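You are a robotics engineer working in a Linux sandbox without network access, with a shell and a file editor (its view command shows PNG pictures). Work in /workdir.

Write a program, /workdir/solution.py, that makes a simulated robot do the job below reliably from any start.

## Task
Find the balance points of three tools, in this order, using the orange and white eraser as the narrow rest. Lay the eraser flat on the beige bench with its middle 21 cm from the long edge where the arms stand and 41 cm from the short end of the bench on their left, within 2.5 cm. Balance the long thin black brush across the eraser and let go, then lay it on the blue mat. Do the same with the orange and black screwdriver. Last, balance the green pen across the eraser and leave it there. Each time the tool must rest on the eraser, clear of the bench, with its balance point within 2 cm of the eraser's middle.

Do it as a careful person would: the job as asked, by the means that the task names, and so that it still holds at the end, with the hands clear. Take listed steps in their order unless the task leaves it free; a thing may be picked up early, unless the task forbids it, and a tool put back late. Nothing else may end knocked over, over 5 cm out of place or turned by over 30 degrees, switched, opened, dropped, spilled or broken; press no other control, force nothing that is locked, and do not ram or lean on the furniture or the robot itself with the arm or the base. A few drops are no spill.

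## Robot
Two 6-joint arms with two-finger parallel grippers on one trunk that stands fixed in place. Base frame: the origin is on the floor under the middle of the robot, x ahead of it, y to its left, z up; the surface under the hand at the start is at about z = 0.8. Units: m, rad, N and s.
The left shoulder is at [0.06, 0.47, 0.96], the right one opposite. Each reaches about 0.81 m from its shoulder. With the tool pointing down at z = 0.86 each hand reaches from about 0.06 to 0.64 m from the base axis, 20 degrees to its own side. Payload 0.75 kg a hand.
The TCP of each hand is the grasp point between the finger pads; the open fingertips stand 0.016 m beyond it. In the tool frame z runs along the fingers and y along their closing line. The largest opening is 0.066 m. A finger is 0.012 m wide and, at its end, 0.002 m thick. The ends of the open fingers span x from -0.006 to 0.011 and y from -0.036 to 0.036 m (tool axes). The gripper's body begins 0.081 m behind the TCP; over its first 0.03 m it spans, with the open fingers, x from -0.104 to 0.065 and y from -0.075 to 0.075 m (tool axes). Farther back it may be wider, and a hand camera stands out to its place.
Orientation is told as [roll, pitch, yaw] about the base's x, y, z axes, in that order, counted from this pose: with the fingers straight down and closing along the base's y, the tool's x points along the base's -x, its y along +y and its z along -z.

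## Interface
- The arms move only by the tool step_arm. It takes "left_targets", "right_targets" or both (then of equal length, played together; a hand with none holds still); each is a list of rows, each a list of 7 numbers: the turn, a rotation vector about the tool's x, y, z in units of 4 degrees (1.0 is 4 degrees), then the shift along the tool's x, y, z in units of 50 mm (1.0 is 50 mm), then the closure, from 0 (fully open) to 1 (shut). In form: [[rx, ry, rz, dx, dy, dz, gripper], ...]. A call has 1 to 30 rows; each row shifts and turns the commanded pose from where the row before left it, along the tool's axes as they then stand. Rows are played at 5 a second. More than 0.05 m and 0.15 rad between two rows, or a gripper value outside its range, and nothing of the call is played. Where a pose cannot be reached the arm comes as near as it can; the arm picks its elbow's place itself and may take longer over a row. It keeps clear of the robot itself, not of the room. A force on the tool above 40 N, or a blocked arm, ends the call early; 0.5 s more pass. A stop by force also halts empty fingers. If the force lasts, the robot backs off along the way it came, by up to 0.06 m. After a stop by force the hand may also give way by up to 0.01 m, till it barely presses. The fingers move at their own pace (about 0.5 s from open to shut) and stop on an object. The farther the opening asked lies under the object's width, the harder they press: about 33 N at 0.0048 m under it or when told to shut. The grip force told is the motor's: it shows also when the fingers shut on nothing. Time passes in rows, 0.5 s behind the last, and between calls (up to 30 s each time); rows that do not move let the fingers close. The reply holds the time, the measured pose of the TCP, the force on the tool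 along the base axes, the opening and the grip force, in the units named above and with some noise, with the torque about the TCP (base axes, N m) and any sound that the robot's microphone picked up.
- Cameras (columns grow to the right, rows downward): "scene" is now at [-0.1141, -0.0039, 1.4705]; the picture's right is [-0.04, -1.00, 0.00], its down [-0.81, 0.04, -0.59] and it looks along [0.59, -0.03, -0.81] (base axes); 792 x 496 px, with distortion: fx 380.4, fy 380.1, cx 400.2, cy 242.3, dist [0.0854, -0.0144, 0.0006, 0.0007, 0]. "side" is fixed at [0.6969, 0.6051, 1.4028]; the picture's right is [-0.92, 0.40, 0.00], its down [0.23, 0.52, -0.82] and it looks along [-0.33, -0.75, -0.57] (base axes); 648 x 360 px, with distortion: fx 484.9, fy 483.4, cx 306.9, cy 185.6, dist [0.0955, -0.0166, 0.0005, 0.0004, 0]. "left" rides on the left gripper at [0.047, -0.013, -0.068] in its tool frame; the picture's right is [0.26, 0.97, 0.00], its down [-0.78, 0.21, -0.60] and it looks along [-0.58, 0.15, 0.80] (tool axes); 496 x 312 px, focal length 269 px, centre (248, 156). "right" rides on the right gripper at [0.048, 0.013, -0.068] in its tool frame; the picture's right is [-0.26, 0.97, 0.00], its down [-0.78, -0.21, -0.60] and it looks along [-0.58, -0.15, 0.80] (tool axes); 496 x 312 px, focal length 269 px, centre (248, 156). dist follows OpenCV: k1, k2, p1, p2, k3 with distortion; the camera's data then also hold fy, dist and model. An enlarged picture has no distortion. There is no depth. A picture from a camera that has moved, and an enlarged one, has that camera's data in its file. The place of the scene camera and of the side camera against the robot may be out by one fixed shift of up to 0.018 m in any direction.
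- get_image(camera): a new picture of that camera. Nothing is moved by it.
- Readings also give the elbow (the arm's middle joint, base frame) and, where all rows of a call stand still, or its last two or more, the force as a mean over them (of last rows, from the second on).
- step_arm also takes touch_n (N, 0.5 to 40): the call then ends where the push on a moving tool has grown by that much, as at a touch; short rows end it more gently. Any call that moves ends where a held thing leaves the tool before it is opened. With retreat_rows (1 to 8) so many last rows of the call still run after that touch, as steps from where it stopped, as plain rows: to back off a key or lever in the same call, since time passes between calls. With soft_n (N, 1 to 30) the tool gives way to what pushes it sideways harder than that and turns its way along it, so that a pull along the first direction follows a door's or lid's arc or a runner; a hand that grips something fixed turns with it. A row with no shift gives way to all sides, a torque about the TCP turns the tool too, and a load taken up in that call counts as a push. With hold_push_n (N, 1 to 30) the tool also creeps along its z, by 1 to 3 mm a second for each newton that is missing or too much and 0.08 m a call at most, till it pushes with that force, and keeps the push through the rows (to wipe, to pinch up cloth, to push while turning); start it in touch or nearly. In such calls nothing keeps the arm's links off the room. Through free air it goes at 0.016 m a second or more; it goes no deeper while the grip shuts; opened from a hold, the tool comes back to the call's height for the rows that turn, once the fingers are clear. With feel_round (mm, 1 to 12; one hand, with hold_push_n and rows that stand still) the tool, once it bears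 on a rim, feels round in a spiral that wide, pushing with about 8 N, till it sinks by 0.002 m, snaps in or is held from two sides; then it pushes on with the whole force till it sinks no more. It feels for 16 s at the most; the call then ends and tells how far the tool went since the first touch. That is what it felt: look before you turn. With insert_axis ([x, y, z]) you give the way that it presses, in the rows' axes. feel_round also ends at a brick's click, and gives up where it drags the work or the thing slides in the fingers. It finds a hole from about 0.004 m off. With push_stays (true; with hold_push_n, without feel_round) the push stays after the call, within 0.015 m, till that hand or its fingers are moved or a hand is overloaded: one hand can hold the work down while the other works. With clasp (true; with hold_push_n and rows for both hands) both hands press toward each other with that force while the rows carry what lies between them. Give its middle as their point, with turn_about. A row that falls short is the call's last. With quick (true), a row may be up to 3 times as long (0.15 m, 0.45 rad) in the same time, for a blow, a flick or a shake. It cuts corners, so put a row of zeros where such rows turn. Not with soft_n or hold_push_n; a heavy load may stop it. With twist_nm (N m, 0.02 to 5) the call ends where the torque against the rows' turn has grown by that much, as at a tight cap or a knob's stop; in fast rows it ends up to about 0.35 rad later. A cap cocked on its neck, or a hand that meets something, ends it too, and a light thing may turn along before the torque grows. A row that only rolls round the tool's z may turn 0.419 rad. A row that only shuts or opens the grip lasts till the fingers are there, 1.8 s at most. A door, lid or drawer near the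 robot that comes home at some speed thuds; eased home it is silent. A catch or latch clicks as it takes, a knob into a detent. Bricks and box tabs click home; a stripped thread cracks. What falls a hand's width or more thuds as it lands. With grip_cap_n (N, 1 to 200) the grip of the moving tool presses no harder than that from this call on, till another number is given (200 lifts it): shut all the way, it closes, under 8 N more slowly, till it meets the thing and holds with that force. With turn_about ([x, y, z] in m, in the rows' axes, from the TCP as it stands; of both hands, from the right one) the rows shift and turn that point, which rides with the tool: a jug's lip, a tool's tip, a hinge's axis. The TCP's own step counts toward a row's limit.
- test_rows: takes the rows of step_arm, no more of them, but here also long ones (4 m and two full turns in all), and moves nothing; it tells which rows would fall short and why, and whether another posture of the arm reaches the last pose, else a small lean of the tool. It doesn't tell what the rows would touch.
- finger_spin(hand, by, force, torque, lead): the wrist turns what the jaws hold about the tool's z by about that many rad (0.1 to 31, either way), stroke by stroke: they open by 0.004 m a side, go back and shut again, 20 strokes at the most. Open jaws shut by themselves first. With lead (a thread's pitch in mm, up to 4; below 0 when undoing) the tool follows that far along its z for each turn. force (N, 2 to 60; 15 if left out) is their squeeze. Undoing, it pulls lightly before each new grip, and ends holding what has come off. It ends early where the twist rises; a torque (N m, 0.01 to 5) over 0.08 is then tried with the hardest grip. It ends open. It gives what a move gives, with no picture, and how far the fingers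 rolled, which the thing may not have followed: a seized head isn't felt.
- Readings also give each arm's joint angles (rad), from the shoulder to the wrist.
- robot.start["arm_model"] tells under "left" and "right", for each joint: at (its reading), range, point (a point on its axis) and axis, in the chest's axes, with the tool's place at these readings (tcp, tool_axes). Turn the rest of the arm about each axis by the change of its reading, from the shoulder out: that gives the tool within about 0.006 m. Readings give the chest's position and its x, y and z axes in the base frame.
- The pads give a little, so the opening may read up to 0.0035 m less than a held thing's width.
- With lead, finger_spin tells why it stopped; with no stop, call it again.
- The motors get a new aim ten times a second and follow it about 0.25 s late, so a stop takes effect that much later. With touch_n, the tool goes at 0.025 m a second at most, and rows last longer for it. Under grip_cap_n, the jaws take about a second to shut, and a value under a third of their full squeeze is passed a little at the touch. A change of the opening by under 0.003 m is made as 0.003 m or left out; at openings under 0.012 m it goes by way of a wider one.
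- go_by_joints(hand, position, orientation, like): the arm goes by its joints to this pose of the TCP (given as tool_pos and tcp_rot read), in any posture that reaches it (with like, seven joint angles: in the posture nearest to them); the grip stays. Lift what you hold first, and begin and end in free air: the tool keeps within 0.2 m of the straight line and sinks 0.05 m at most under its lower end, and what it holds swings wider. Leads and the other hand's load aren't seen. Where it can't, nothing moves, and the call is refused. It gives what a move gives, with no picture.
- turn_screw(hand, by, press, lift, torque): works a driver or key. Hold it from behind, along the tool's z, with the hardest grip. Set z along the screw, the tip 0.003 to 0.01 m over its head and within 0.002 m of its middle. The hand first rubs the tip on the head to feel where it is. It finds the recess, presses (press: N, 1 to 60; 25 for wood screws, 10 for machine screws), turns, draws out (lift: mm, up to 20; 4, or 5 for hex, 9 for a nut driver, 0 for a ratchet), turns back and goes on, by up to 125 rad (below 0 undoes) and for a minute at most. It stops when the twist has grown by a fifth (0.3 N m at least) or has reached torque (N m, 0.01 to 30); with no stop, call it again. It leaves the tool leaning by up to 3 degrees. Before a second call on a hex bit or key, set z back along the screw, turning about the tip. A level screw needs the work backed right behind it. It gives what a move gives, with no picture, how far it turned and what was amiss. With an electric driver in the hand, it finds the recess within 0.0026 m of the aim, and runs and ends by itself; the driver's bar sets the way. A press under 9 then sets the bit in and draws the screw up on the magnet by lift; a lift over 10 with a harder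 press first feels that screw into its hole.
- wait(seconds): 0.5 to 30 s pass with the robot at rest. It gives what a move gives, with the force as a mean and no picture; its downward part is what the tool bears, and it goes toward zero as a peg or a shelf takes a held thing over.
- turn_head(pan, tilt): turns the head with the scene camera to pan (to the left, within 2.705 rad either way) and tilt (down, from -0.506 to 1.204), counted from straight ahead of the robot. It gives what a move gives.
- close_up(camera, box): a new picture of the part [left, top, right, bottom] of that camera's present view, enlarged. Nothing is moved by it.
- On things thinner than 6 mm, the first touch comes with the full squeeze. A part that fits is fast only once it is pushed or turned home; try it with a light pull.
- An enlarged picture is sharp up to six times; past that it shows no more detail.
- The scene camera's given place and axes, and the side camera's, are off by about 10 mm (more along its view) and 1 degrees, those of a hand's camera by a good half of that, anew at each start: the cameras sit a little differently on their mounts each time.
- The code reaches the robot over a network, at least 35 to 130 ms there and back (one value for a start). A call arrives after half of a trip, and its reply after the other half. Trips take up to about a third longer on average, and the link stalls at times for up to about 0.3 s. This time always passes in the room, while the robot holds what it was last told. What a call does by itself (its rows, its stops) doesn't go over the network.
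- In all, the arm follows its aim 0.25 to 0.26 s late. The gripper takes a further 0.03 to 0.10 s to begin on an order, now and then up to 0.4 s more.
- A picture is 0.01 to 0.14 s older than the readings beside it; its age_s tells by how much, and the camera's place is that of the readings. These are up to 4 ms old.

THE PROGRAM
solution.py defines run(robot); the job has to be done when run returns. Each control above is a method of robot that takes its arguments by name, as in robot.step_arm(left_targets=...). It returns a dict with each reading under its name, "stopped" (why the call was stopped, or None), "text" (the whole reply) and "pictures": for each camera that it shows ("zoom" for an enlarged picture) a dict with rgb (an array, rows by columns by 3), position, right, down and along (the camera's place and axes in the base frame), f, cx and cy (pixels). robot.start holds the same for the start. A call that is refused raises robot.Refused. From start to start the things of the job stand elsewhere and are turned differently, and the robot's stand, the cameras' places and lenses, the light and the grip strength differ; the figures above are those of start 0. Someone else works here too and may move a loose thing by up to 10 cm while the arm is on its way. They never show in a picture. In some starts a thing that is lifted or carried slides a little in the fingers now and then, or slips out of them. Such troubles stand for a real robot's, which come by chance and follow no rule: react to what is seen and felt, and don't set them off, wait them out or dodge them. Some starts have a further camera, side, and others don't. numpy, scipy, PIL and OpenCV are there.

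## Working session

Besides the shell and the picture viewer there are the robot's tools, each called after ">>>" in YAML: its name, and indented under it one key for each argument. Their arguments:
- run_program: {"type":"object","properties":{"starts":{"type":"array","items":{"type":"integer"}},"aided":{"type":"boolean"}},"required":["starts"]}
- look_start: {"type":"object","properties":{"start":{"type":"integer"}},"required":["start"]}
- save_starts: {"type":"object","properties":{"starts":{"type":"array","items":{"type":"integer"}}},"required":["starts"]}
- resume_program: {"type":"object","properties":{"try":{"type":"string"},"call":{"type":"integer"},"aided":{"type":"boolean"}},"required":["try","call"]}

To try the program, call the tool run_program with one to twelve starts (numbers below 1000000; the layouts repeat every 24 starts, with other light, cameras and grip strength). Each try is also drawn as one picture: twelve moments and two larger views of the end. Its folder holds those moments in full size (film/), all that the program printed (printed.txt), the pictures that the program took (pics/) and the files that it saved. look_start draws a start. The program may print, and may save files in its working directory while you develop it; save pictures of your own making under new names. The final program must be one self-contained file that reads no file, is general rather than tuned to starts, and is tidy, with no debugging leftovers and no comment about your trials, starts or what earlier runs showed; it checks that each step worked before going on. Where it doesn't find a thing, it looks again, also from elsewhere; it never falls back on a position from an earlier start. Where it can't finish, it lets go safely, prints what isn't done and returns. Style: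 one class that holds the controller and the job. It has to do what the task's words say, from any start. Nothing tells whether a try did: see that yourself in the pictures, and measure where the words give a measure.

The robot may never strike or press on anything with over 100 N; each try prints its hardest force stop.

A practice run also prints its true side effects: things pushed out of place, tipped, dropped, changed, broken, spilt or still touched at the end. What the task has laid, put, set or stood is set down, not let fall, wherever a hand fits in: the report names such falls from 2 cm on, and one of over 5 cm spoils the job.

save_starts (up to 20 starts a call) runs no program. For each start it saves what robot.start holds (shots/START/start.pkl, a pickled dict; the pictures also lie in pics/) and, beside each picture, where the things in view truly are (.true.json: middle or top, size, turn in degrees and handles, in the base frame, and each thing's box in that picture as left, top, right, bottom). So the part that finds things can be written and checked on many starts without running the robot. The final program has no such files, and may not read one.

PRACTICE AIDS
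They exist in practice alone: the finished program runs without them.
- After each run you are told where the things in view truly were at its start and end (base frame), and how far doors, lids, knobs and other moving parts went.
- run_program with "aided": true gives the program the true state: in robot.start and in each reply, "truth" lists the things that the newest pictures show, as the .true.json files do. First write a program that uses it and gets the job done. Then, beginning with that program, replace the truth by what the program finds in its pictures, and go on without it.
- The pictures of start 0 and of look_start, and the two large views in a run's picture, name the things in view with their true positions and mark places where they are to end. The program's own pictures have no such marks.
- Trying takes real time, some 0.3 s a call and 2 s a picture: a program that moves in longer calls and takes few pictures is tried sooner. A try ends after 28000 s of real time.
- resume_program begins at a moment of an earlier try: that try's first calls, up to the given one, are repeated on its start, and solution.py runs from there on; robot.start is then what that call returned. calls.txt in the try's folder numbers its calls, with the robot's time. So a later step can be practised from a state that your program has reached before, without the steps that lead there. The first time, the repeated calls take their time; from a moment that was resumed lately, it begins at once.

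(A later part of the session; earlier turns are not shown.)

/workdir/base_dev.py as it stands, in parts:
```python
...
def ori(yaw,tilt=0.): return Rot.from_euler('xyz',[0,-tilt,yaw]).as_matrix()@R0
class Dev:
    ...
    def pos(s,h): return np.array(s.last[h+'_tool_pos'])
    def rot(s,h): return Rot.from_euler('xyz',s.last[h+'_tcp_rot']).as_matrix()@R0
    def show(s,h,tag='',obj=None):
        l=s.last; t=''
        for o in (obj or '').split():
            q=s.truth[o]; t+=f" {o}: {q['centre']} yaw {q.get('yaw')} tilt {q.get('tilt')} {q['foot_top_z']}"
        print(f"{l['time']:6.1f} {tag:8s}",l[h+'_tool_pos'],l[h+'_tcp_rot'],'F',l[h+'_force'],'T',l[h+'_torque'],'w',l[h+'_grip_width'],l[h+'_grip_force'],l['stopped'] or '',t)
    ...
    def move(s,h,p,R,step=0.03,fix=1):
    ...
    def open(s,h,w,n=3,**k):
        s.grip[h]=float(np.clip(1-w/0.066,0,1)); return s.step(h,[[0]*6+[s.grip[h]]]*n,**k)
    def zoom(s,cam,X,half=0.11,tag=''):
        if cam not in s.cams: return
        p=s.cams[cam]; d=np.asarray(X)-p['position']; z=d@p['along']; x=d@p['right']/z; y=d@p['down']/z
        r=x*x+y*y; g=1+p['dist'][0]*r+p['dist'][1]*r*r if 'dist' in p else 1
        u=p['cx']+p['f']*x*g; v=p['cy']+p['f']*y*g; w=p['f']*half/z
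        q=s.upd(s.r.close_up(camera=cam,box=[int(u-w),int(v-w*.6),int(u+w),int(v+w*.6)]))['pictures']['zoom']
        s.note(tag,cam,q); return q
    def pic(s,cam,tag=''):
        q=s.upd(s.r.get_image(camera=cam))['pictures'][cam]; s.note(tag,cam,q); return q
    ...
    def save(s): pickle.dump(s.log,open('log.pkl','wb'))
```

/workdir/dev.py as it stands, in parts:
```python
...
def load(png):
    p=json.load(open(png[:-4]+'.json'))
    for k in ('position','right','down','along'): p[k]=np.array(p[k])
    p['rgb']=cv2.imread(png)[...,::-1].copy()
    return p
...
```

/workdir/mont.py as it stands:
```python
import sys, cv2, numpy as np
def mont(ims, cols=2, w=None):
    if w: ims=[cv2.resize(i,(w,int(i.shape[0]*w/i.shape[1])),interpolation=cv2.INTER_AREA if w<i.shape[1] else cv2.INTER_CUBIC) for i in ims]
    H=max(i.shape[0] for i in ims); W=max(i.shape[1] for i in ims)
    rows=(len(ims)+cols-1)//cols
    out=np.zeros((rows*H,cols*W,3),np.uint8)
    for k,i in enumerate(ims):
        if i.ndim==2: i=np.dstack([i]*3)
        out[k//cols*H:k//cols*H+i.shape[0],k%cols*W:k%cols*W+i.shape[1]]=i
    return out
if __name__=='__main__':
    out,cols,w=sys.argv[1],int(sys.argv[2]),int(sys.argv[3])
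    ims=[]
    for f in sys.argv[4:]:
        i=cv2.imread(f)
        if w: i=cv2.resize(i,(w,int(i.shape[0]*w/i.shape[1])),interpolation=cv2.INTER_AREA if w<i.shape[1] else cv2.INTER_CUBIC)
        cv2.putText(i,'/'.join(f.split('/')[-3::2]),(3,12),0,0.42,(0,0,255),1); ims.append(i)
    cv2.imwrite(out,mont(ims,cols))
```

>>> run_program:
  starts: [0]
  aided: true

```text
start 0: the program ran to its end; ended at 99 s after 140 calls; force stops 0; side effects: flux brush tipped; picture: runs/003_start0/film.png
truly, at the start (base frame, m): eraser middle [0.277, -0.063, 0.806], turned 180.0 degrees; test bench top [0.61, -0.55, 0.8], turned 180.0 degrees; flux brush middle [0.401, -0.018, 0.804], turned 180.0 degrees; rework mat top [0.662, -0.111, 0.802], turned 80.0 degrees; cross screwdriver middle [0.321, 0.198, 0.815], turned 180.0 degrees; pen middle [0.441, -0.23, 0.805], turned 180.0 degrees; rework mat middle [0.662, -0.111, 0.801], turned 80.0 degrees
truly, at the end (base frame, m): eraser middle [0.42, -0.094, 0.806], turned -174.0 degrees; flux brush middle [0.436, -0.063, 0.814], turned -68.0 degrees; rework mat top [0.662, -0.111, 0.802], turned 80.0 degrees; cross screwdriver middle [0.321, 0.198, 0.815], turned 180.0 degrees; pen middle [0.441, -0.23, 0.805], turned 180.0 degrees; rework mat middle [0.662, -0.111, 0.801], turned 80.0 degrees; small board tray middle [0.612, -0.475, 0.832], turned 180.0 degrees
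924, 0.8694] [0.002, -0.007, 1.576] F [18.6, 20.2, -1.6] T [-0.24, 0.33, -0.07] w 0.0133 18.8   brush: [0.417, -0.076, 0.857] yaw -83.0 tilt 3 [0.85, 0.864]
  90.7 over     [0.421, -0.0932, 0.8563] [-0.012, -0.014, 1.572] F [0.1, 0.3, 4.3] T [-0.38, 0.19, 0.0] w 0.0133 18.8   brush: [0.418, -0.077, 0.844] yaw -83.0 tilt 4 [0.837, 0.85]
  92.2 pre      [0.4224, -0.0934, 0.8518] [-0.012, -0.016, 1.572] F [-1.1, -0.7, 5.3] T [-0.35, 0.22, 0.01] w 0.0133 19.2   brush: [0.419, -0.077, 0.839] yaw -83.0 tilt 4 [0.833, 0.846]
time: 93.6
left_tool_pos: [0.301, 0.4005, 1.0466]
left_tcp_rot: [-0.008, 0.003, 0.0]
left_force: [-2.7, 1.3, -2.6]
left_torque: [-0.12, -0.26, 0.03]
left_grip_width: 0.0659
left_grip_force: 0.1
left_joint angles: [0.272, -0.354, 0.0, 1.977, 0.01, 1.52, 0.271]
left_elbow: [0.013, 0.483, 1.262]
right_tool_pos: [0.4224, -0.0937, 0.8476]
right_tcp_rot: [-0.012, -0.014, 1.572]
right_force: [-6.5, -6.7, -2.7]
right_torque: [0.33, -0.21, -0.02]
right_grip_width: 0.0133
right_grip_force: 18.2
right_joint angles: [0.805, 0.695, 0.0, 1.234, 0.0, 1.194, -0.77]
right_elbow: [0.2249, -0.2991, 1.152]
right joints allow a turn about the tool's z of: [3.84, -2.269]
chest position: [-0.0, -0.0, 0.9599]
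chest axes: [[1.0, 0.0, 0.0], [0.0, 1.0, 0.0], [0.0, 0.0, 1.0]]
head pan, tilt: [-0.044, 0.939]
stopped in row 4 (right hand): the force on the tool changed by as much as was asked; the commanded pose now lies on the row's line, as far along as the tool got
  93.6 touch    [0.4224, -0.0937, 0.8476] [-0.012, -0.014, 1.572] F [-6.5, -6.7, -2.7] T [0.33, -0.21, -0.02] w 0.0133 18.2 stopped in row 4 (right hand): the force on the tool changed by as much as was asked; the commanded pose now lies on the row's line, as far along as the tool got  brush: [0.419, -0.077, 0.835] yaw -83.0 tilt 4 [0.828, 0.841]
  94.6 rest     [0.4224, -0.0937, 0.8476] [-0.012, -0.014, 1.572] F [-6.1, -7.8, -2.0] T [0.41, -0.19, -0.05] w 0.0133 18.1   brush: [0.419, -0.077, 0.835] yaw -83.0 tilt 4 [0.828, 0.841]
  96.1 open     [0.4221, -0.0935, 0.8476] [-0.011, -0.016, 1.571] F [0.6, 1.7, -0.1] T [-0.22, 0.11, 0.01] w 0.03 0.1   brush: [0.424, -0.072, 0.815] yaw -68.0 tilt 173 [0.8, 0.829] eraser: [0.42, -0.094, 0.806] yaw -174.0 tilt 0 [0.8, 0.812]
  98.2 up       [0.4205, -0.0951, 0.8915] [0.009, 0.007, 1.571] F [-0.4, -1.8, -8.9] T [0.33, -0.23, 0.01] w 0.03 0.0   brush: [0.436, -0.063, 0.814] yaw -68.0 tilt 173 [0.8, 0.828] eraser: [0.42, -0.094, 0.806] yaw -174.0 tilt 0 [0.8, 0.812]
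```

```bash
cd /workdir; d=$(ls -d runs/* | tail -1); cat $d/printed.txt | grep -v -e elbow -e chest -e ^left| cut -c1-250; ls $d/pics/*.png | wc -l
```

```text
   6.8 above    [0.2776, -0.0633, 0.8903] [-0.002, -0.002, 0.002] F [-8.1, -15.0, 1.2] T [-0.37, 0.21, -0.01] w 0.0449 0.0   eraser: [0.277, -0.063, 0.806] yaw 180.0 tilt 0 [0.8, 0.812]
   9.1 near     [0.2749, -0.0615, 0.8398] [0.004, -0.005, 0.0] F [-1.4, -0.2, 4.2] T [0.26, -0.13, -0.04] w 0.0449 0.0   eraser: [0.277, -0.063, 0.806] yaw 180.0 tilt 0 [0.8, 0.812]
  10.8 down     [0.2767, -0.0628, 0.8323] [-0.002, -0.004, 0.0] F [1.1, 4.0, 6.2] T [-0.39, 0.12, 0.0] w 0.0449 0.1   eraser: [0.277, -0.063, 0.806] yaw 180.0 tilt 0 [0.8, 0.812]
  11.6 down     [0.2769, -0.0632, 0.8298] [0.002, -0.002, 0.002] F [1.6, 3.0, 5.2] T [-0.38, 0.12, 0.02] w 0.0449 0.1   eraser: [0.277, -0.063, 0.806] yaw 180.0 tilt 0 [0.8, 0.812]
  12.4 down     [0.2778, -0.0638, 0.8276] [0.0, -0.002, 0.002] F [0.0, 1.6, 5.1] T [-0.41, 0.14, 0.05] w 0.0449 0.0   eraser: [0.277, -0.063, 0.806] yaw 180.0 tilt 0 [0.8, 0.812]
  13.2 down     [0.278, -0.0632, 0.8266] [0.002, -0.002, 0.002] F [1.8, 3.5, 6.7] T [-0.39, 0.1, 0.0] w 0.0449 0.2   eraser: [0.277, -0.063, 0.806] yaw 180.0 tilt 0 [0.8, 0.812]
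  14.0 down     [0.2777, -0.0632, 0.824] [0.002, -0.002, 0.002] F [1.5, 5.2, 5.6] T [-0.4, 0.12, 0.05] w 0.0449 0.1   eraser: [0.277, -0.063, 0.806] yaw 180.0 tilt 0 [0.8, 0.812]
  14.8 down     [0.2778, -0.0634, 0.8211] [0.0, 0.0, 0.002] F [-0.8, 0.5, 5.7] T [-0.4, 0.13, 0.01] w 0.0449 0.0   eraser: [0.277, -0.063, 0.806] yaw 180.0 tilt 0 [0.8, 0.812]
  15.6 down     [0.2777, -0.0633, 0.8196] [0.002, -0.002, 0.002] F [1.1, 3.4, 5.9] T [-0.38, 0.14, 0.04] w 0.0449 0.1   eraser: [0.277, -0.063, 0.806] yaw 180.0 tilt 0 [0.8, 0.812]
  16.4 down     [0.2777, -0.0637, 0.8175] [0.002, -0.002, 0.002] F [-0.1, 0.0, 7.1] T [-0.5, 0.15, 0.01] w 0.0449 0.0   eraser: [0.277, -0.063, 0.806] yaw 180.0 tilt 0 [0.8, 0.812]
  17.2 down     [0.2777, -0.0636, 0.8175] [0.002, -0.002, 0.002] F [-2.6, -3.4, 9.6] T [-0.52, 0.18, 0.01] w 0.0452 0.2   eraser: [0.277, -0.063, 0.806] yaw 180.0 tilt 0 [0.8, 0.812]
  18.0 down     [0.2778, -0.0635, 0.8175] [0.003, -0.002, 0.002] F [2.7, 5.5, 15.1] T [-0.79, 0.24, 0.01] w 0.0456 1.6   eraser: [0.277, -0.063, 0.806] yaw 180.0 tilt 0 [0.8, 0.812]
  18.8 down     [0.2779, -0.0633, 0.8174] [0.003, -0.003, 0.002] F [2.6, 6.7, 18.3] T [-1.07, 0.28, -0.01] w 0.0456 2.6   eraser: [0.277, -0.063, 0.806] yaw 180.0 tilt 0 [0.8, 0.812]
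  19.6 down     [0.2779, -0.0632, 0.8175] [0.003, -0.003, 0.002] F [0.8, 3.3, 21.7] T [-1.07, 0.36, 0.02] w 0.046 3.5   eraser: [0.277, -0.063, 0.806] yaw 180.0 tilt 0 [0.8, 0.812]
  20.7 up       [0.2779, -0.0632, 0.8175] [0.003, -0.003, 0.002] F [0.6, 1.9, 20.9] T [-0.84, 0.2, -0.03] w 0.046 3.1   eraser: [0.277, -0.063, 0.806] yaw 180.0 tilt 0 [0.8, 0.812]
  21.5 up       [0.2779, -0.0632, 0.8175] [0.003, -0.003, 0.002] F [0.1, 2.4, 20.7] T [-0.86, 0.21, 0.01] w 0.046 3.1   eraser: [0.277, -0.063, 0.806] yaw 180.0 tilt 0 [0.8, 0.812]
  22.3 up       [0.2779, -0.0632, 0.8175] [0.003, -0.003, 0.002] F [-5.7, -7.2, 18.9] T [-0.31, -0.1, -0.01] w 0.046 3.5   eraser: [0.277, -0.063, 0.806] yaw 180.0 tilt 0 [0.8, 0.812]
  23.1 up       [0.2779, -0.0632, 0.8175] [0.003, -0.003, 0.0] F [-0.1, 0.7, 18.0] T [-0.4, -0.03, 0.03] w 0.046 3.1   eraser: [0.277, -0.063, 0.806] yaw 180.0 tilt 0 [0.8, 0.812]
  23.9 up       [0.2779, -0.0633, 0.8174] [0.003, -0.002, 0.0] F [-1.0, 0.4, 15.5] T [-0.15, -0.03, -0.05] w 0.0456 2.4   eraser: [0.277, -0.063, 0.806] yaw 180.0 tilt 0 [0.8, 0.812]
  24.7 up       [0.2778, -0.0634, 0.8174] [0.003, -0.002, 0.0] F [1.6, 1.4, 12.7] T [-0.1, -0.05, -0.04] w 0.0456 2.1   eraser: [0.277, -0.063, 0.806] yaw 180.0 tilt 0 [0.8, 0.812]
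  25.4 up       [0.2778, -0.0635, 0.8174] [0.003, -0.002, 0.0] F [-3.3, -3.8, 10.8] T [0.02, -0.07, -0.04] w 0.0452 1.1   eraser: [0.277, -0.063, 0.806] yaw 180.0 tilt 0 [0.8, 0.812]
  26.2 up       [0.2778, -0.0636, 0.8174] [0.003, -0.002, 0.0] F [0.6, 2.2, 10.4] T [-0.08, -0.05, -0.03] w 0.0452 0.7   eraser: [0.277, -0.063, 0.806] yaw 180.0 tilt 0 [0.8, 0.812]
  27.1 up       [0.2778, -0.0636, 0.8174] [0.002, -0.002, 0.0] F [1.0, 3.3, 8.8] T [0.04, -0.05, -0.01] w 0.0452 0.9   eraser: [0.277, -0.063, 0.806] yaw 180.0 tilt 0 [0.8, 0.812]
  27.9 up       [0.2778, -0.0638, 0.8174] [0.002, -0.002, 0.002] F [1.2, 1.9, 5.9] T [0.12, -0.12, -0.04] w 0.0449 0.1   eraser: [0.277, -0.063, 0.806] yaw 180.0 tilt 0 [0.8, 0.812]
  28.6 up       [0.2778, -0.0638, 0.8174] [0.002, -0.002, 0.002] F [0.5, 2.5, 6.5] T [0.13, -0.13, 0.01] w 0.0449 0.0   eraser: [0.277, -0.063, 0.806] yaw 180.0 tilt 0 [0.8, 0.812]
  29.4 up       [0.2778, -0.0639, 0.8174] [0.002, -0.002, 0.002] F [0.9, 2.5, 3.3] T [0.24, -0.19, -0.01] w 0.0449 0.1   eraser: [0.277, -0.063, 0.806] yaw 180.0 tilt 0 [0.8, 0.812]
  31.9 shut     [0.277, -0.0652, 0.8175] [-0.004, 0.004, -0.004] F [-0.8, 0.1, 2.0] T [0.31, -0.29, 0.01] w 0.0211 17.8   eraser: [0.276, -0.057, 0.806] yaw -173.0 tilt 0 [0.8, 0.812]
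  33.1 lift     [0.2765, -0.066, 0.8173] [-0.009, 0.005, 0.0] F [0.6, 3.5, -0.2] T [0.04, -0.07, 0.04] w 0.0211 17.8   eraser: [0.275, -0.058, 0.806] yaw -173.0 tilt 0 [0.8, 0.812]
  33.9 lift     [0.2765, -0.066, 0.8173] [-0.009, 0.005, 0.0] F [4.6, 9.4, -0.8] T [0.24, -0.13, -0.02] w 0.0211 17.3   eraser: [0.275, -0.058, 0.806] yaw -173.0 tilt 0 [0.8, 0.812]
  34.7 lift     [0.276, -0.0668, 0.8173] [-0.012, 0.007, 0.002] F [1.8, 4.9, -3.0] T [0.49, -0.27, 0.01] w 0.0211 17.4   eraser: [0.275, -0.059, 0.806] yaw -173.0 tilt 0 [0.8, 0.812]
  35.5 lift     [0.2757, -0.0677, 0.8173] [-0.018, 0.011, 0.002] F [2.0, 4.1, -3.5] T [0.5, -0.32, 0.0] w 0.0211 17.3   eraser: [0.275, -0.06, 0.806] yaw -173.0 tilt 0 [0.8, 0.812]
  36.5 lift     [0.2744, -0.0713, 0.85] [-0.038, 0.021, 0.0] F [-1.4, -1.1, -9.7] T [0.33, -0.17, -0.01] w 0.0211 17.0   eraser: [0.274, -0.064, 0.838] yaw -173.0 tilt 2 [0.832, 0.845]
  39.5 over     [0.4228, -0.0985, 0.8735] [0.009, -0.01, 0.003] F [4.0, 3.9, 6.2] T [-0.22, 0.32, -0.04] w 0.0211 17.8   eraser: [0.424, -0.092, 0.862] yaw -173.0 tilt 1 [0.856, 0.869]
  41.7 over     [0.4192, -0.1008, 0.8331] [-0.002, 0.005, 0.0] F [-0.6, 0.2, 6.0] T [-0.35, 0.23, 0.05] w 0.0211 17.8   eraser: [0.42, -0.094, 0.822] yaw -173.0 tilt 1 [0.816, 0.828]
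  43.2 pre      [0.4196, -0.1006, 0.829] [0.002, 0.002, -0.002] F [3.0, 4.0, 5.7] T [-0.36, 0.23, 0.04] w 0.0211 17.4   eraser: [0.42, -0.094, 0.818] yaw -173.0 tilt 1 [0.812, 0.824]
time: 46.0
right_tool_pos: [0.4195, -0.1006, 0.8175]
right_tcp_rot: [0.004, 0.0, -0.004]
right_force: [-2.6, -3.4, 0.6]
right_torque: [0.32, -0.17, 0.0]
right_grip_width: 0.0211
right_grip_force: 17.9
right_joint angles: [0.798, 0.726, 0.0, 1.285, 0.003, 1.129, 0.799]
right joints allow a turn about the tool's z of: [2.269, -3.84]
head pan, tilt: [-0.044, 0.939]
stopped in row 11 (right hand): the force on the tool changed by as much as was asked; the commanded pose now lies on the row's line, as far along as the tool got
  46.0 touch    [0.4195, -0.1006, 0.8175] [0.004, 0.0, -0.004] F [-2.6, -3.4, 0.6] T [0.32, -0.17, 0.0] w 0.0211 17.9 stopped in row 11 (right hand): the force on the tool changed by as much as was asked; the commanded pose now lies on the row's line
  47.0 rest     [0.4195, -0.1006, 0.8175] [0.004, 0.0, -0.004] F [-3.4, -3.9, 0.0] T [0.31, -0.19, 0.04] w 0.0211 17.1   eraser: [0.42, -0.094, 0.806] yaw -173.0 tilt 1 [0.8, 0.812]
  48.7 open     [0.4195, -0.1006, 0.8175] [0.004, 0.0, -0.004] F [3.1, 3.2, -0.6] T [0.06, 0.08, -0.04] w 0.0402 0.0   eraser: [0.42, -0.094, 0.806] yaw -173.0 tilt 0 [0.8, 0.812] eraser: [0.42, -0.094, 0.806] yaw -173.0 tilt 0 [0.8, 0.812]
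  50.8 up       [0.4158, -0.1042, 0.8594] [-0.021, 0.024, -0.004] F [-1.6, -1.4, -9.3] T [0.34, -0.21, -0.02] w 0.0402 0.0   eraser: [0.42, -0.094, 0.806] yaw -173.0 tilt 0 [0.8, 0.812] eraser: [0.42, -0.094, 0.806] yaw -173.0 tilt 0 [0.8, 0.812]
  53.7 above    [0.3953, -0.0159, 0.8894] [-0.004, -0.002, -0.002] F [-18.1, -26.4, -3.0] T [0.22, -0.3, 0.0] w 0.0402 0.1   brush: [0.401, -0.018, 0.804] yaw 180.0 tilt 0 [0.8, 0.809]
  56.0 near     [0.3928, -0.018, 0.8384] [0.004, -0.002, 0.003] F [-6.6, -9.4, 1.5] T [0.26, -0.24, -0.01] w 0.0402 0.1   brush: [0.401, -0.018, 0.804] yaw 180.0 tilt 0 [0.8, 0.809]
  57.7 down     [0.3931, -0.0177, 0.8309] [0.002, 0.0, 0.003] F [3.4, 4.8, 5.3] T [-0.3, 0.23, -0.03] w 0.0402 0.0   brush: [0.401, -0.018, 0.804] yaw 180.0 tilt 0 [0.8, 0.809]
  58.5 down     [0.3922, -0.019, 0.8279] [-0.002, 0.002, 0.004] F [5.4, 5.6, 5.1] T [-0.35, 0.21, -0.03] w 0.0402 0.0   brush: [0.401, -0.018, 0.804] yaw 180.0 tilt 0 [0.8, 0.809]
  59.3 down     [0.3919, -0.0189, 0.8263] [-0.002, 0.002, 0.004] F [-1.9, -3.6, 5.4] T [-0.28, 0.23, -0.01] w 0.0402 0.0   brush: [0.401, -0.018, 0.804] yaw 180.0 tilt 0 [0.8, 0.809]
  60.1 down     [0.3921, -0.0192, 0.823] [-0.005, 0.004, 0.003] F [-5.7, -6.7, 4.8] T [-0.3, 0.24, 0.01] w 0.0402 0.1   brush: [0.401, -0.018, 0.804] yaw 180.0 tilt 0 [0.8, 0.809]
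  60.9 down     [0.3924, -0.0188, 0.8223] [-0.003, 0.004, 0.003] F [-3.7, -4.1, 4.5] T [-0.35, 0.23, 0.01] w 0.0402 0.2   brush: [0.401, -0.018, 0.804] yaw 180.0 tilt 0 [0.8, 0.809]
  61.6 down     [0.3928, -0.018, 0.8209] [0.0, 0.0, 0.004] F [0.4, 0.2, 5.1] T [-0.33, 0.27, 0.01] w 0.0402 0.1   brush: [0.401, -0.018, 0.804] yaw 180.0 tilt 0 [0.8, 0.809]
  62.5 down     [0.3923, -0.0187, 0.8175] [-0.003, 0.003, 0.004] F [-7.8, -10.0, 3.7] T [-0.27, 0.16, 0.02] w 0.0402 0.1   brush: [0.401, -0.018, 0.804] yaw 180.0 tilt 0 [0.8, 0.809]
  63.2 down     [0.3929, -0.0181, 0.8174] [-0.002, 0.002, 0.004] F [-2.0, -3.0, 6.3] T [-0.33, 0.21, 0.02] w 0.0402 0.0   brush: [0.401, -0.018, 0.804] yaw 180.0 tilt 0 [0.8, 0.809]
  64.0 down     [0.393, -0.0177, 0.8174] [0.0, 0.0, 0.004] F [6.6, 8.0, 10.7] T [-0.63, 0.26, 0.01] w 0.0406 1.1   brush: [0.401, -0.018, 0.804] yaw 180.0 tilt 0 [0.8, 0.809]
  64.8 down     [0.393, -0.0176, 0.8173] [0.002, 0.0, 0.004] F [9.4, 13.6, 15.8] T [-0.69, 0.41, 0.0] w 0.041 2.2   brush: [0.401, -0.018, 0.804] yaw 180.0 tilt 0 [0.8, 0.809]
  65.7 down     [0.3931, -0.0174, 0.817] [0.002, 0.0, 0.004] F [8.7, 12.6, 15.6] T [-0.75, 0.48, -0.05] w 0.041 2.9   brush: [0.401, -0.018, 0.804] yaw 180.0 tilt 0 [0.8, 0.809]
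  66.5 down     [0.3932, -0.0173, 0.817] [0.002, 0.0, 0.004] F [8.3, 11.8, 17.9] T [-0.85, 0.47, -0.02] w 0.041 2.1   brush: [0.401, -0.018, 0.804] yaw 180.0 tilt 0 [0.8, 0.809]
  67.2 down     [0.3932, -0.0172, 0.817] [0.003, -0.002, 0.003] F [8.0, 9.4, 20.6] T [-0.92, 0.52, -0.02] w 0.0413 4.2   brush: [0.401, -0.018, 0.804] yaw 180.0 tilt 0 [0.8, 0.809]
  68.3 up       [0.3932, -0.0172, 0.817] [0.003, -0.002, 0.002] F [4.5, 5.4, 19.2] T [-0.73, 0.33, -0.03] w 0.0413 3.9   brush: [0.401, -0.018, 0.804] yaw 180.0 tilt 0 [0.8, 0.809]
  69.1 up       [0.3932, -0.0172, 0.817] [0.003, -0.002, 0.002] F [3.4, 4.9, 18.8] T [-0.57, 0.25, -0.05] w 0.0413 4.5   brush: [0.401, -0.018, 0.804] yaw 180.0 tilt 0 [0.8, 0.809]
  69.9 up       [0.3932, -0.0174, 0.8171] [0.003, -0.002, 0.002] F [9.8, 13.2, 17.8] T [-0.83, 0.44, -0.05] w 0.041 3.1   brush: [0.401, -0.018, 0.804] yaw 180.0 tilt 0 [0.8, 0.809]
  70.7 up       [0.3932, -0.0174, 0.817] [0.003, -0.002, 0.002] F [0.8, 1.1, 15.2] T [-0.49, 0.18, -0.03] w 0.041 3.5   brush: [0.401, -0.018, 0.804] yaw 180.0 tilt 0 [0.8, 0.809]
  71.5 up       [0.3932, -0.0174, 0.817] [0.003, -0.002, 0.002] F [-7.0, -10.1, 14.5] T [-0.06, -0.08, -0.02] w 0.041 3.2   brush: [0.401, -0.018, 0.804] yaw 180.0 tilt 0 [0.8, 0.809]
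  72.3 up       [0.3932, -0.0174, 0.817] [0.003, -0.002, 0.002] F [-1.9, -2.4, 13.7] T [-0.13, -0.05, -0.03] w 0.041 2.8   brush: [0.401, -0.018, 0.804] yaw 180.0 tilt 0 [0.8, 0.809]
  73.1 up       [0.3932, -0.0175, 0.817] [0.003, -0.002, 0.002] F [8.7, 10.1, 12.7] T [-0.08, -0.13, -0.02] w 0.041 2.7   brush: [0.401, -0.018, 0.804] yaw 180.0 tilt 0 [0.8, 0.809]
  73.9 up       [0.3931, -0.0176, 0.817] [0.002, -0.002, 0.002] F [-2.4, -3.3, 11.3] T [0.01, -0.11, -0.06] w 0.0406 1.5   brush: [0.401, -0.018, 0.804] yaw 180.0 tilt 0 [0.8, 0.809]
  74.7 up       [0.3931, -0.0176, 0.817] [0.002, -0.002, 0.002] F [1.6, 3.3, 11.3] T [-0.04, -0.14, -0.04] w 0.0406 1.8   brush: [0.401, -0.018, 0.804] yaw 180.0 tilt 0 [0.8, 0.809]
  75.5 up       [0.3931, -0.0177, 0.817] [0.002, -0.002, 0.002] F [1.1, 1.5, 9.7] T [0.04, -0.11, -0.04] w 0.0406 1.1   brush: [0.401, -0.018, 0.804] yaw 180.0 tilt 0 [0.8, 0.809]
  76.3 up       [0.3931, -0.0177, 0.817] [0.002, -0.002, 0.002] F [0.8, 2.2, 8.2] T [0.06, -0.14, -0.02] w 0.0406 1.2   brush: [0.401, -0.018, 0.804] yaw 180.0 tilt 0 [0.8, 0.809]
  77.1 up       [0.3931, -0.0178, 0.817] [0.002, -0.002, 0.002] F [0.9, 0.5, 7.9] T [0.04, -0.11, -0.06] w 0.0402 0.4   brush: [0.401, -0.018, 0.804] yaw 180.0 tilt 0 [0.8, 0.809]
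  79.5 shut     [0.393, -0.0187, 0.8175] [-0.002, 0.001, 0.002] F [1.6, 1.2, 4.3] T [-0.24, 0.24, 0.01] w 0.0133 19.5   brush: [0.4, -0.011, 0.805] yaw -173.0 tilt 0 [0.8, 0.809]
  80.6 lift     [0.393, -0.0188, 0.8175] [-0.002, 0.001, 0.002] F [2.7, 3.8, 2.8] T [0.21, -0.03, 0.02] w 0.0133 19.0   brush: [0.4, -0.011, 0.805] yaw -173.0 tilt 0 [0.8, 0.809]
  81.4 lift     [0.3921, -0.0197, 0.8174] [-0.007, 0.005, 0.0] F [-8.2, -11.7, 0.0] T [0.41, -0.31, 0.05] w 0.0133 18.7   brush: [0.399, -0.012, 0.805] yaw -173.0 tilt 0 [0.8, 0.809]
  82.2 lift     [0.3914, -0.0203, 0.8176] [-0.012, 0.007, 0.0] F [-8.2, -11.4, -1.3] T [0.37, -0.34, 0.01] w 0.0133 19.0   brush: [0.399, -0.013, 0.805] yaw -173.0 tilt 1 [0.8, 0.809]
  83.0 lift     [0.3906, -0.0214, 0.8175] [-0.016, 0.01, 0.0] F [-3.8, -6.4, -2.2] T [0.4, -0.33, -0.01] w 0.0133 18.9   brush: [0.398, -0.014, 0.805] yaw -173.0 tilt 1 [0.8, 0.809]
  84.0 lift     [0.3879, -0.0256, 0.8417] [-0.044, 0.032, 0.0] F [-0.5, -1.7, -9.0] T [0.27, -0.19, 0.02] w 0.0133 18.9   brush: [0.395, -0.018, 0.829] yaw -174.0 tilt 3 [0.822, 0.835]
  88.7 over     [0.4195, -0.0924, 0.8694] [0.002, -0.007, 1.576] F [18.6, 20.2, -1.6] T [-0.24, 0.33, -0.07] w 0.0133 18.8   brush: [0.417, -0.076, 0.857] yaw -83.0 tilt 3 [0.85, 0.864]
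  90.7 over     [0.421, -0.0932, 0.8563] [-0.012, -0.014, 1.572] F [0.1, 0.3, 4.3] T [-0.38, 0.19, 0.0] w 0.0133 18.8   brush: [0.418, -0.077, 0.844] yaw -83.0 tilt 4 [0.837, 0.85]
  92.2 pre      [0.4224, -0.0934, 0.8518] [-0.012, -0.016, 1.572] F [-1.1, -0.7, 5.3] T [-0.35, 0.22, 0.01] w 0.0133 19.2   brush: [0.419, -0.077, 0.839] yaw -83.0 tilt 4 [0.833, 0.846]
time: 93.6
right_tool_pos: [0.4224, -0.0937, 0.8476]
right_tcp_rot: [-0.012, -0.014, 1.572]
right_force: [-6.5, -6.7, -2.7]
right_torque: [0.33, -0.21, -0.02]
right_grip_width: 0.0133
right_grip_force: 18.2
right_joint angles: [0.805, 0.695, 0.0, 1.234, 0.0, 1.194, -0.77]
right joints allow a turn about the tool's z of: [3.84, -2.269]
head pan, tilt: [-0.044, 0.939]
stopped in row 4 (right hand): the force on the tool changed by as much as was asked; the commanded pose now lies on the row's line, as far along as the tool got
  93.6 touch    [0.4224, -0.0937, 0.8476] [-0.012, -0.014, 1.572] F [-6.5, -6.7, -2.7] T [0.33, -0.21, -0.02] w 0.0133 18.2 stopped in row 4 (right hand): the force on the tool changed by as much as was asked; the commanded pose now lies on the row's
  94.6 rest     [0.4224, -0.0937, 0.8476] [-0.012, -0.014, 1.572] F [-6.1, -7.8, -2.0] T [0.41, -0.19, -0.05] w 0.0133 18.1   brush: [0.419, -0.077, 0.835] yaw -83.0 tilt 4 [0.828, 0.841]
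  96.1 open     [0.4221, -0.0935, 0.8476] [-0.011, -0.016, 1.571] F [0.6, 1.7, -0.1] T [-0.22, 0.11, 0.01] w 0.03 0.1   brush: [0.424, -0.072, 0.815] yaw -68.0 tilt 173 [0.8, 0.829] eraser: [0.42, -0.094, 0.806] yaw -174.0 tilt 0 [0.8, 0.812]
  98.2 up       [0.4205, -0.0951, 0.8915] [0.009, 0.007, 1.571] F [-0.4, -1.8, -8.9] T [0.33, -0.23, 0.01] w 0.03 0.0   brush: [0.436, -0.063, 0.814] yaw -68.0 tilt 173 [0.8, 0.828] eraser: [0.42, -0.094, 0.806] yaw -174.0 tilt 0 [0.8, 0.812]
56
```

```bash
cd /workdir && cat > showlog.py <<'EOF'
import sys,pickle,cv2,re
from mont import mont
L=pickle.load(open(sys.argv[1]+'/log.pkl','rb'))
pat=sys.argv[2]; cams=sys.argv[3].split(','); out=sys.argv[4]; cols=int(sys.argv[5]); w=int(sys.argv[6])
ims=[]
for e in L:
    if re.search(pat,e['tag']) and e['cam'] in cams:
        i=e['pic']['rgb'][...,::-1].copy(); i=cv2.resize(i,(w,int(i.shape[0]*w/i.shape[1])),interpolation=cv2.INTER_AREA)
        cv2.putText(i,e['tag'],(3,14),0,0.5,(0,0,255),1); ims.append(i)
cv2.imwrite(out,mont(ims,cols))
EOF
python3 showlog.py runs/003_start0 '(near|shut|lift) eraser|(near|lift|set) brush' right,scene,side pics/a.png 3 496
```

```text
(no output)
```

View /workdir/pics/a.png

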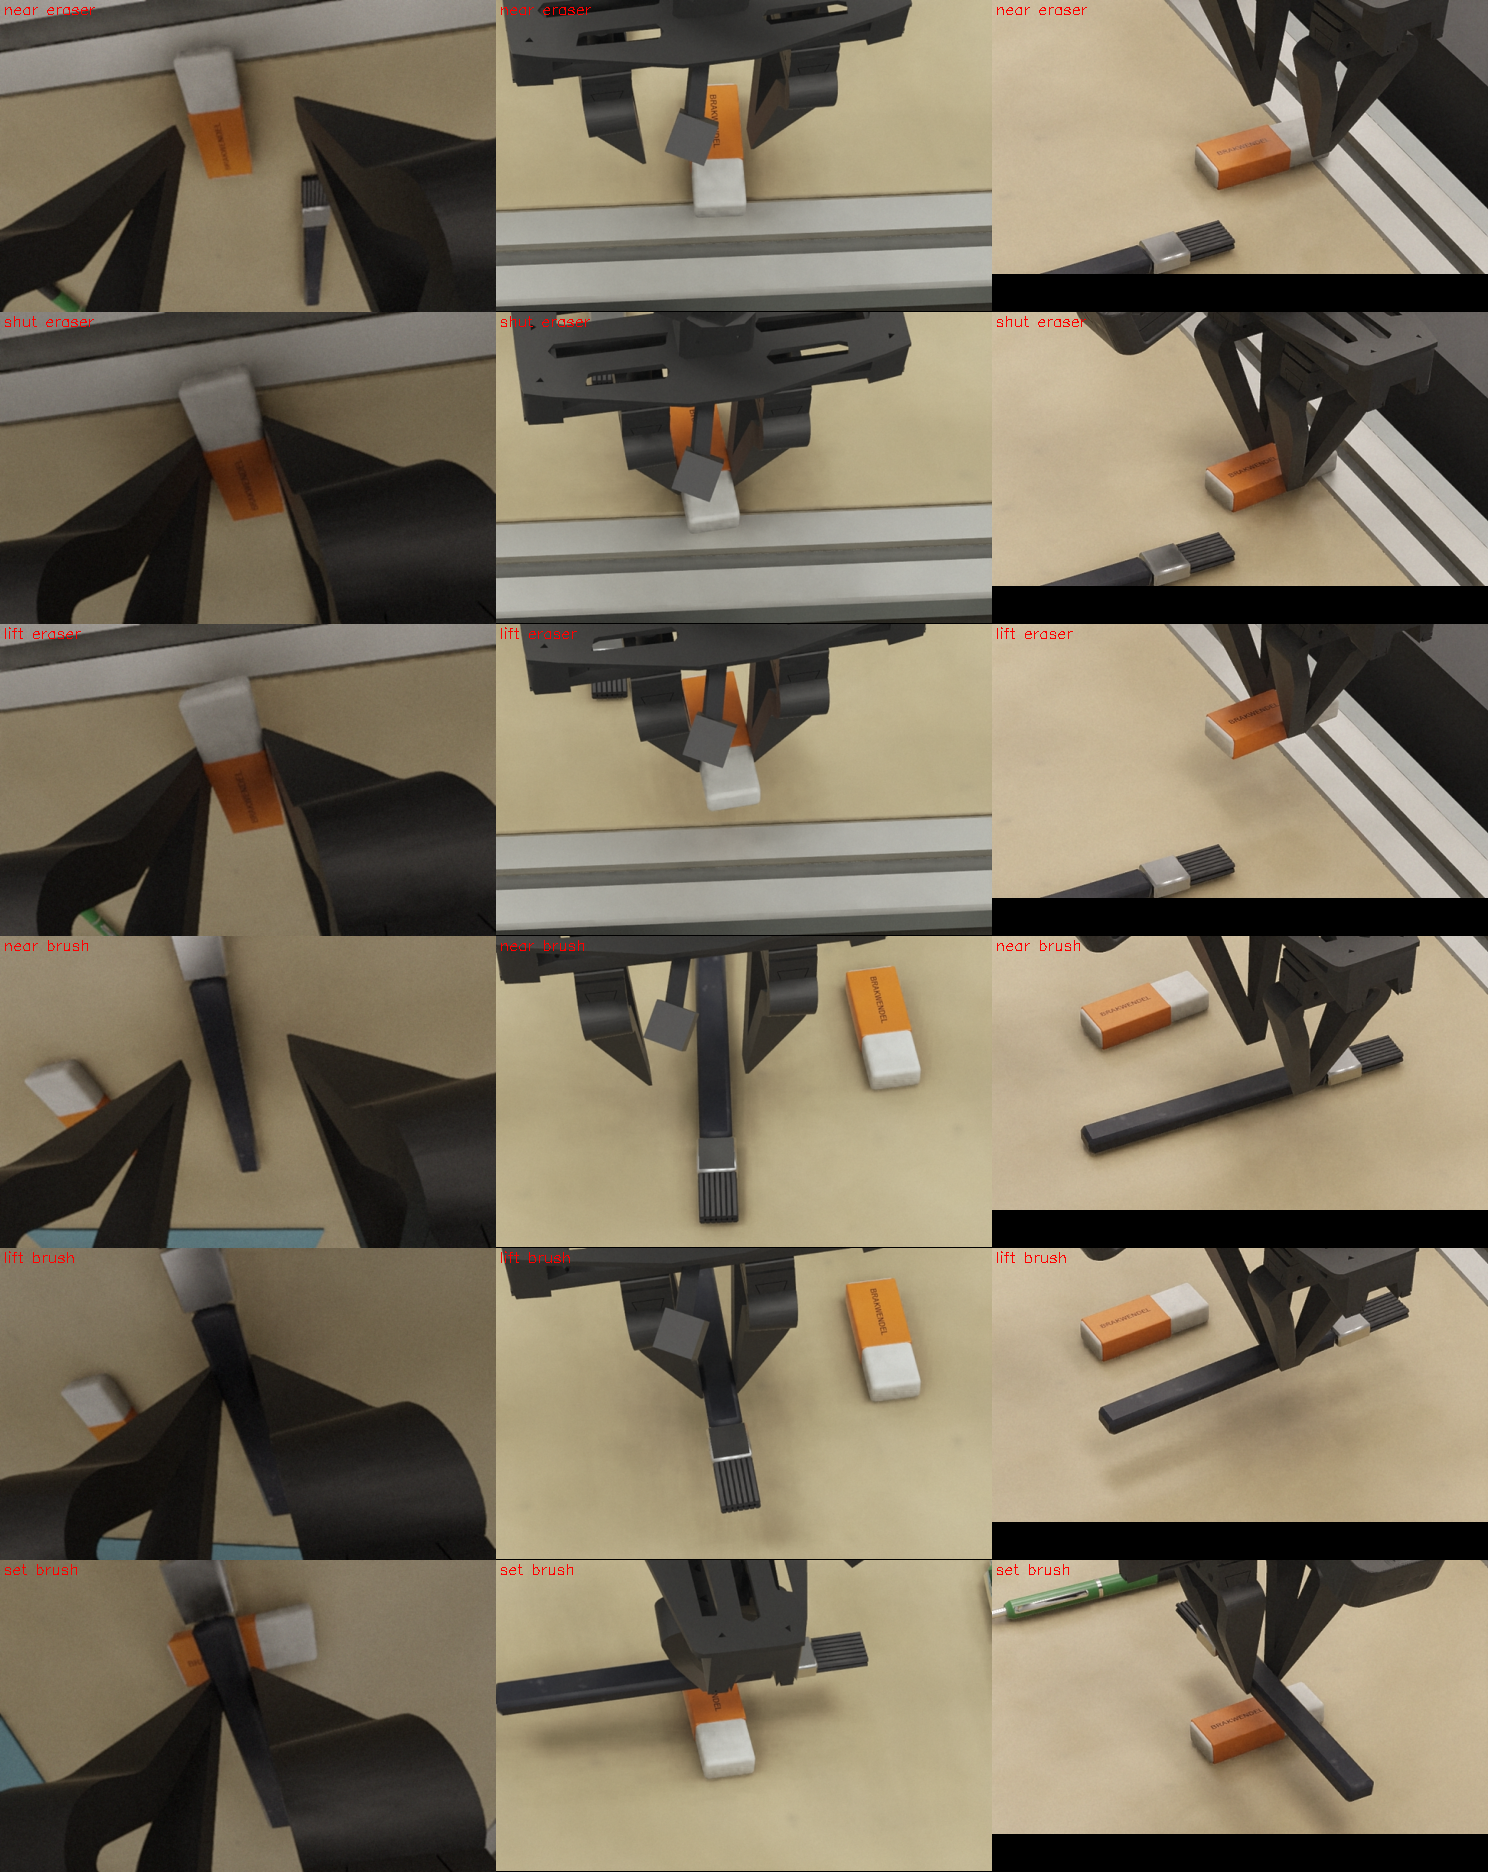

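```bash
cd /workdir && cat base_dev.py - > solution.py <<'EOF'
def run(robot):
    s=Dev(robot)
    s.log.append(dict(tag='model',cam='none',model=robot.start['arm_model']))
    s.move('left',[0.25,0.45,1.05],ori(0),fix=0)
    s.move('right',[0.25,-0.55,1.05],ori(0),fix=0)
    s.cams['scene']=s.pic('scene','all')
    for o in ('eraser','brush','screwdriver','pen'):
        s.zoom('scene',s.truth[o]['centre'],0.16,tag=o)
    s.zoom('scene',s.truth['mat']['centre'],0.22,tag='mat')
    yl=s.truth['bench']['top'][1]+0.86
    s.zoom('scene',[0.36,yl-0.2,0.8],0.3,tag='corner')
    s.zoom('scene',[0.36,yl-0.6,0.8],0.3,tag='front')
    rng=np.random.default_rng(1)
    for h,sg in (('right',-1),('left',1)):
        sh=np.array([0.06,0.47*sg])
        s.move(h,[0.32,-0.5 if sg<0 else yl-0.12,0.95],ori(0.0 if sg<0 else -0.6))
        for w in (0.066,0.045,0.025,0.012,0.0):
            s.open(h,w); s.pic(h,'finger %.3f'%w)
        s.open(h,0.066)
        for o in ('pen','eraser','brush','screwdriver')[::-sg]:
            c=np.array(s.truth[o]['centre']); d=c[:2]-sh; r=np.linalg.norm(d); az=np.arctan2(d[1],d[0])
            if r>0.66: continue
            if r<0.575: poses=[(0.95,0,0),(0.87,0,0),(0.88,az+1.0,0),(0.93,az-1.0,0),(0.9,az,0.4)]
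            else: poses=[(0.94,az,0.45),(0.89,az,0.45)]
            for z,yaw,t in poses:
                s.move(h,[c[0],c[1],z],ori(yaw,t)); s.pic(h,'view '+o); s.show(h,o)
        p=s.pos(h); s.move(h,[p[0],p[1],0.95],s.rot(h),fix=0)
        s.move(h,[0.25,0.5*sg,1.05],ori(0),fix=0)
    s.save()
EOF
```

```text
(no output)
```

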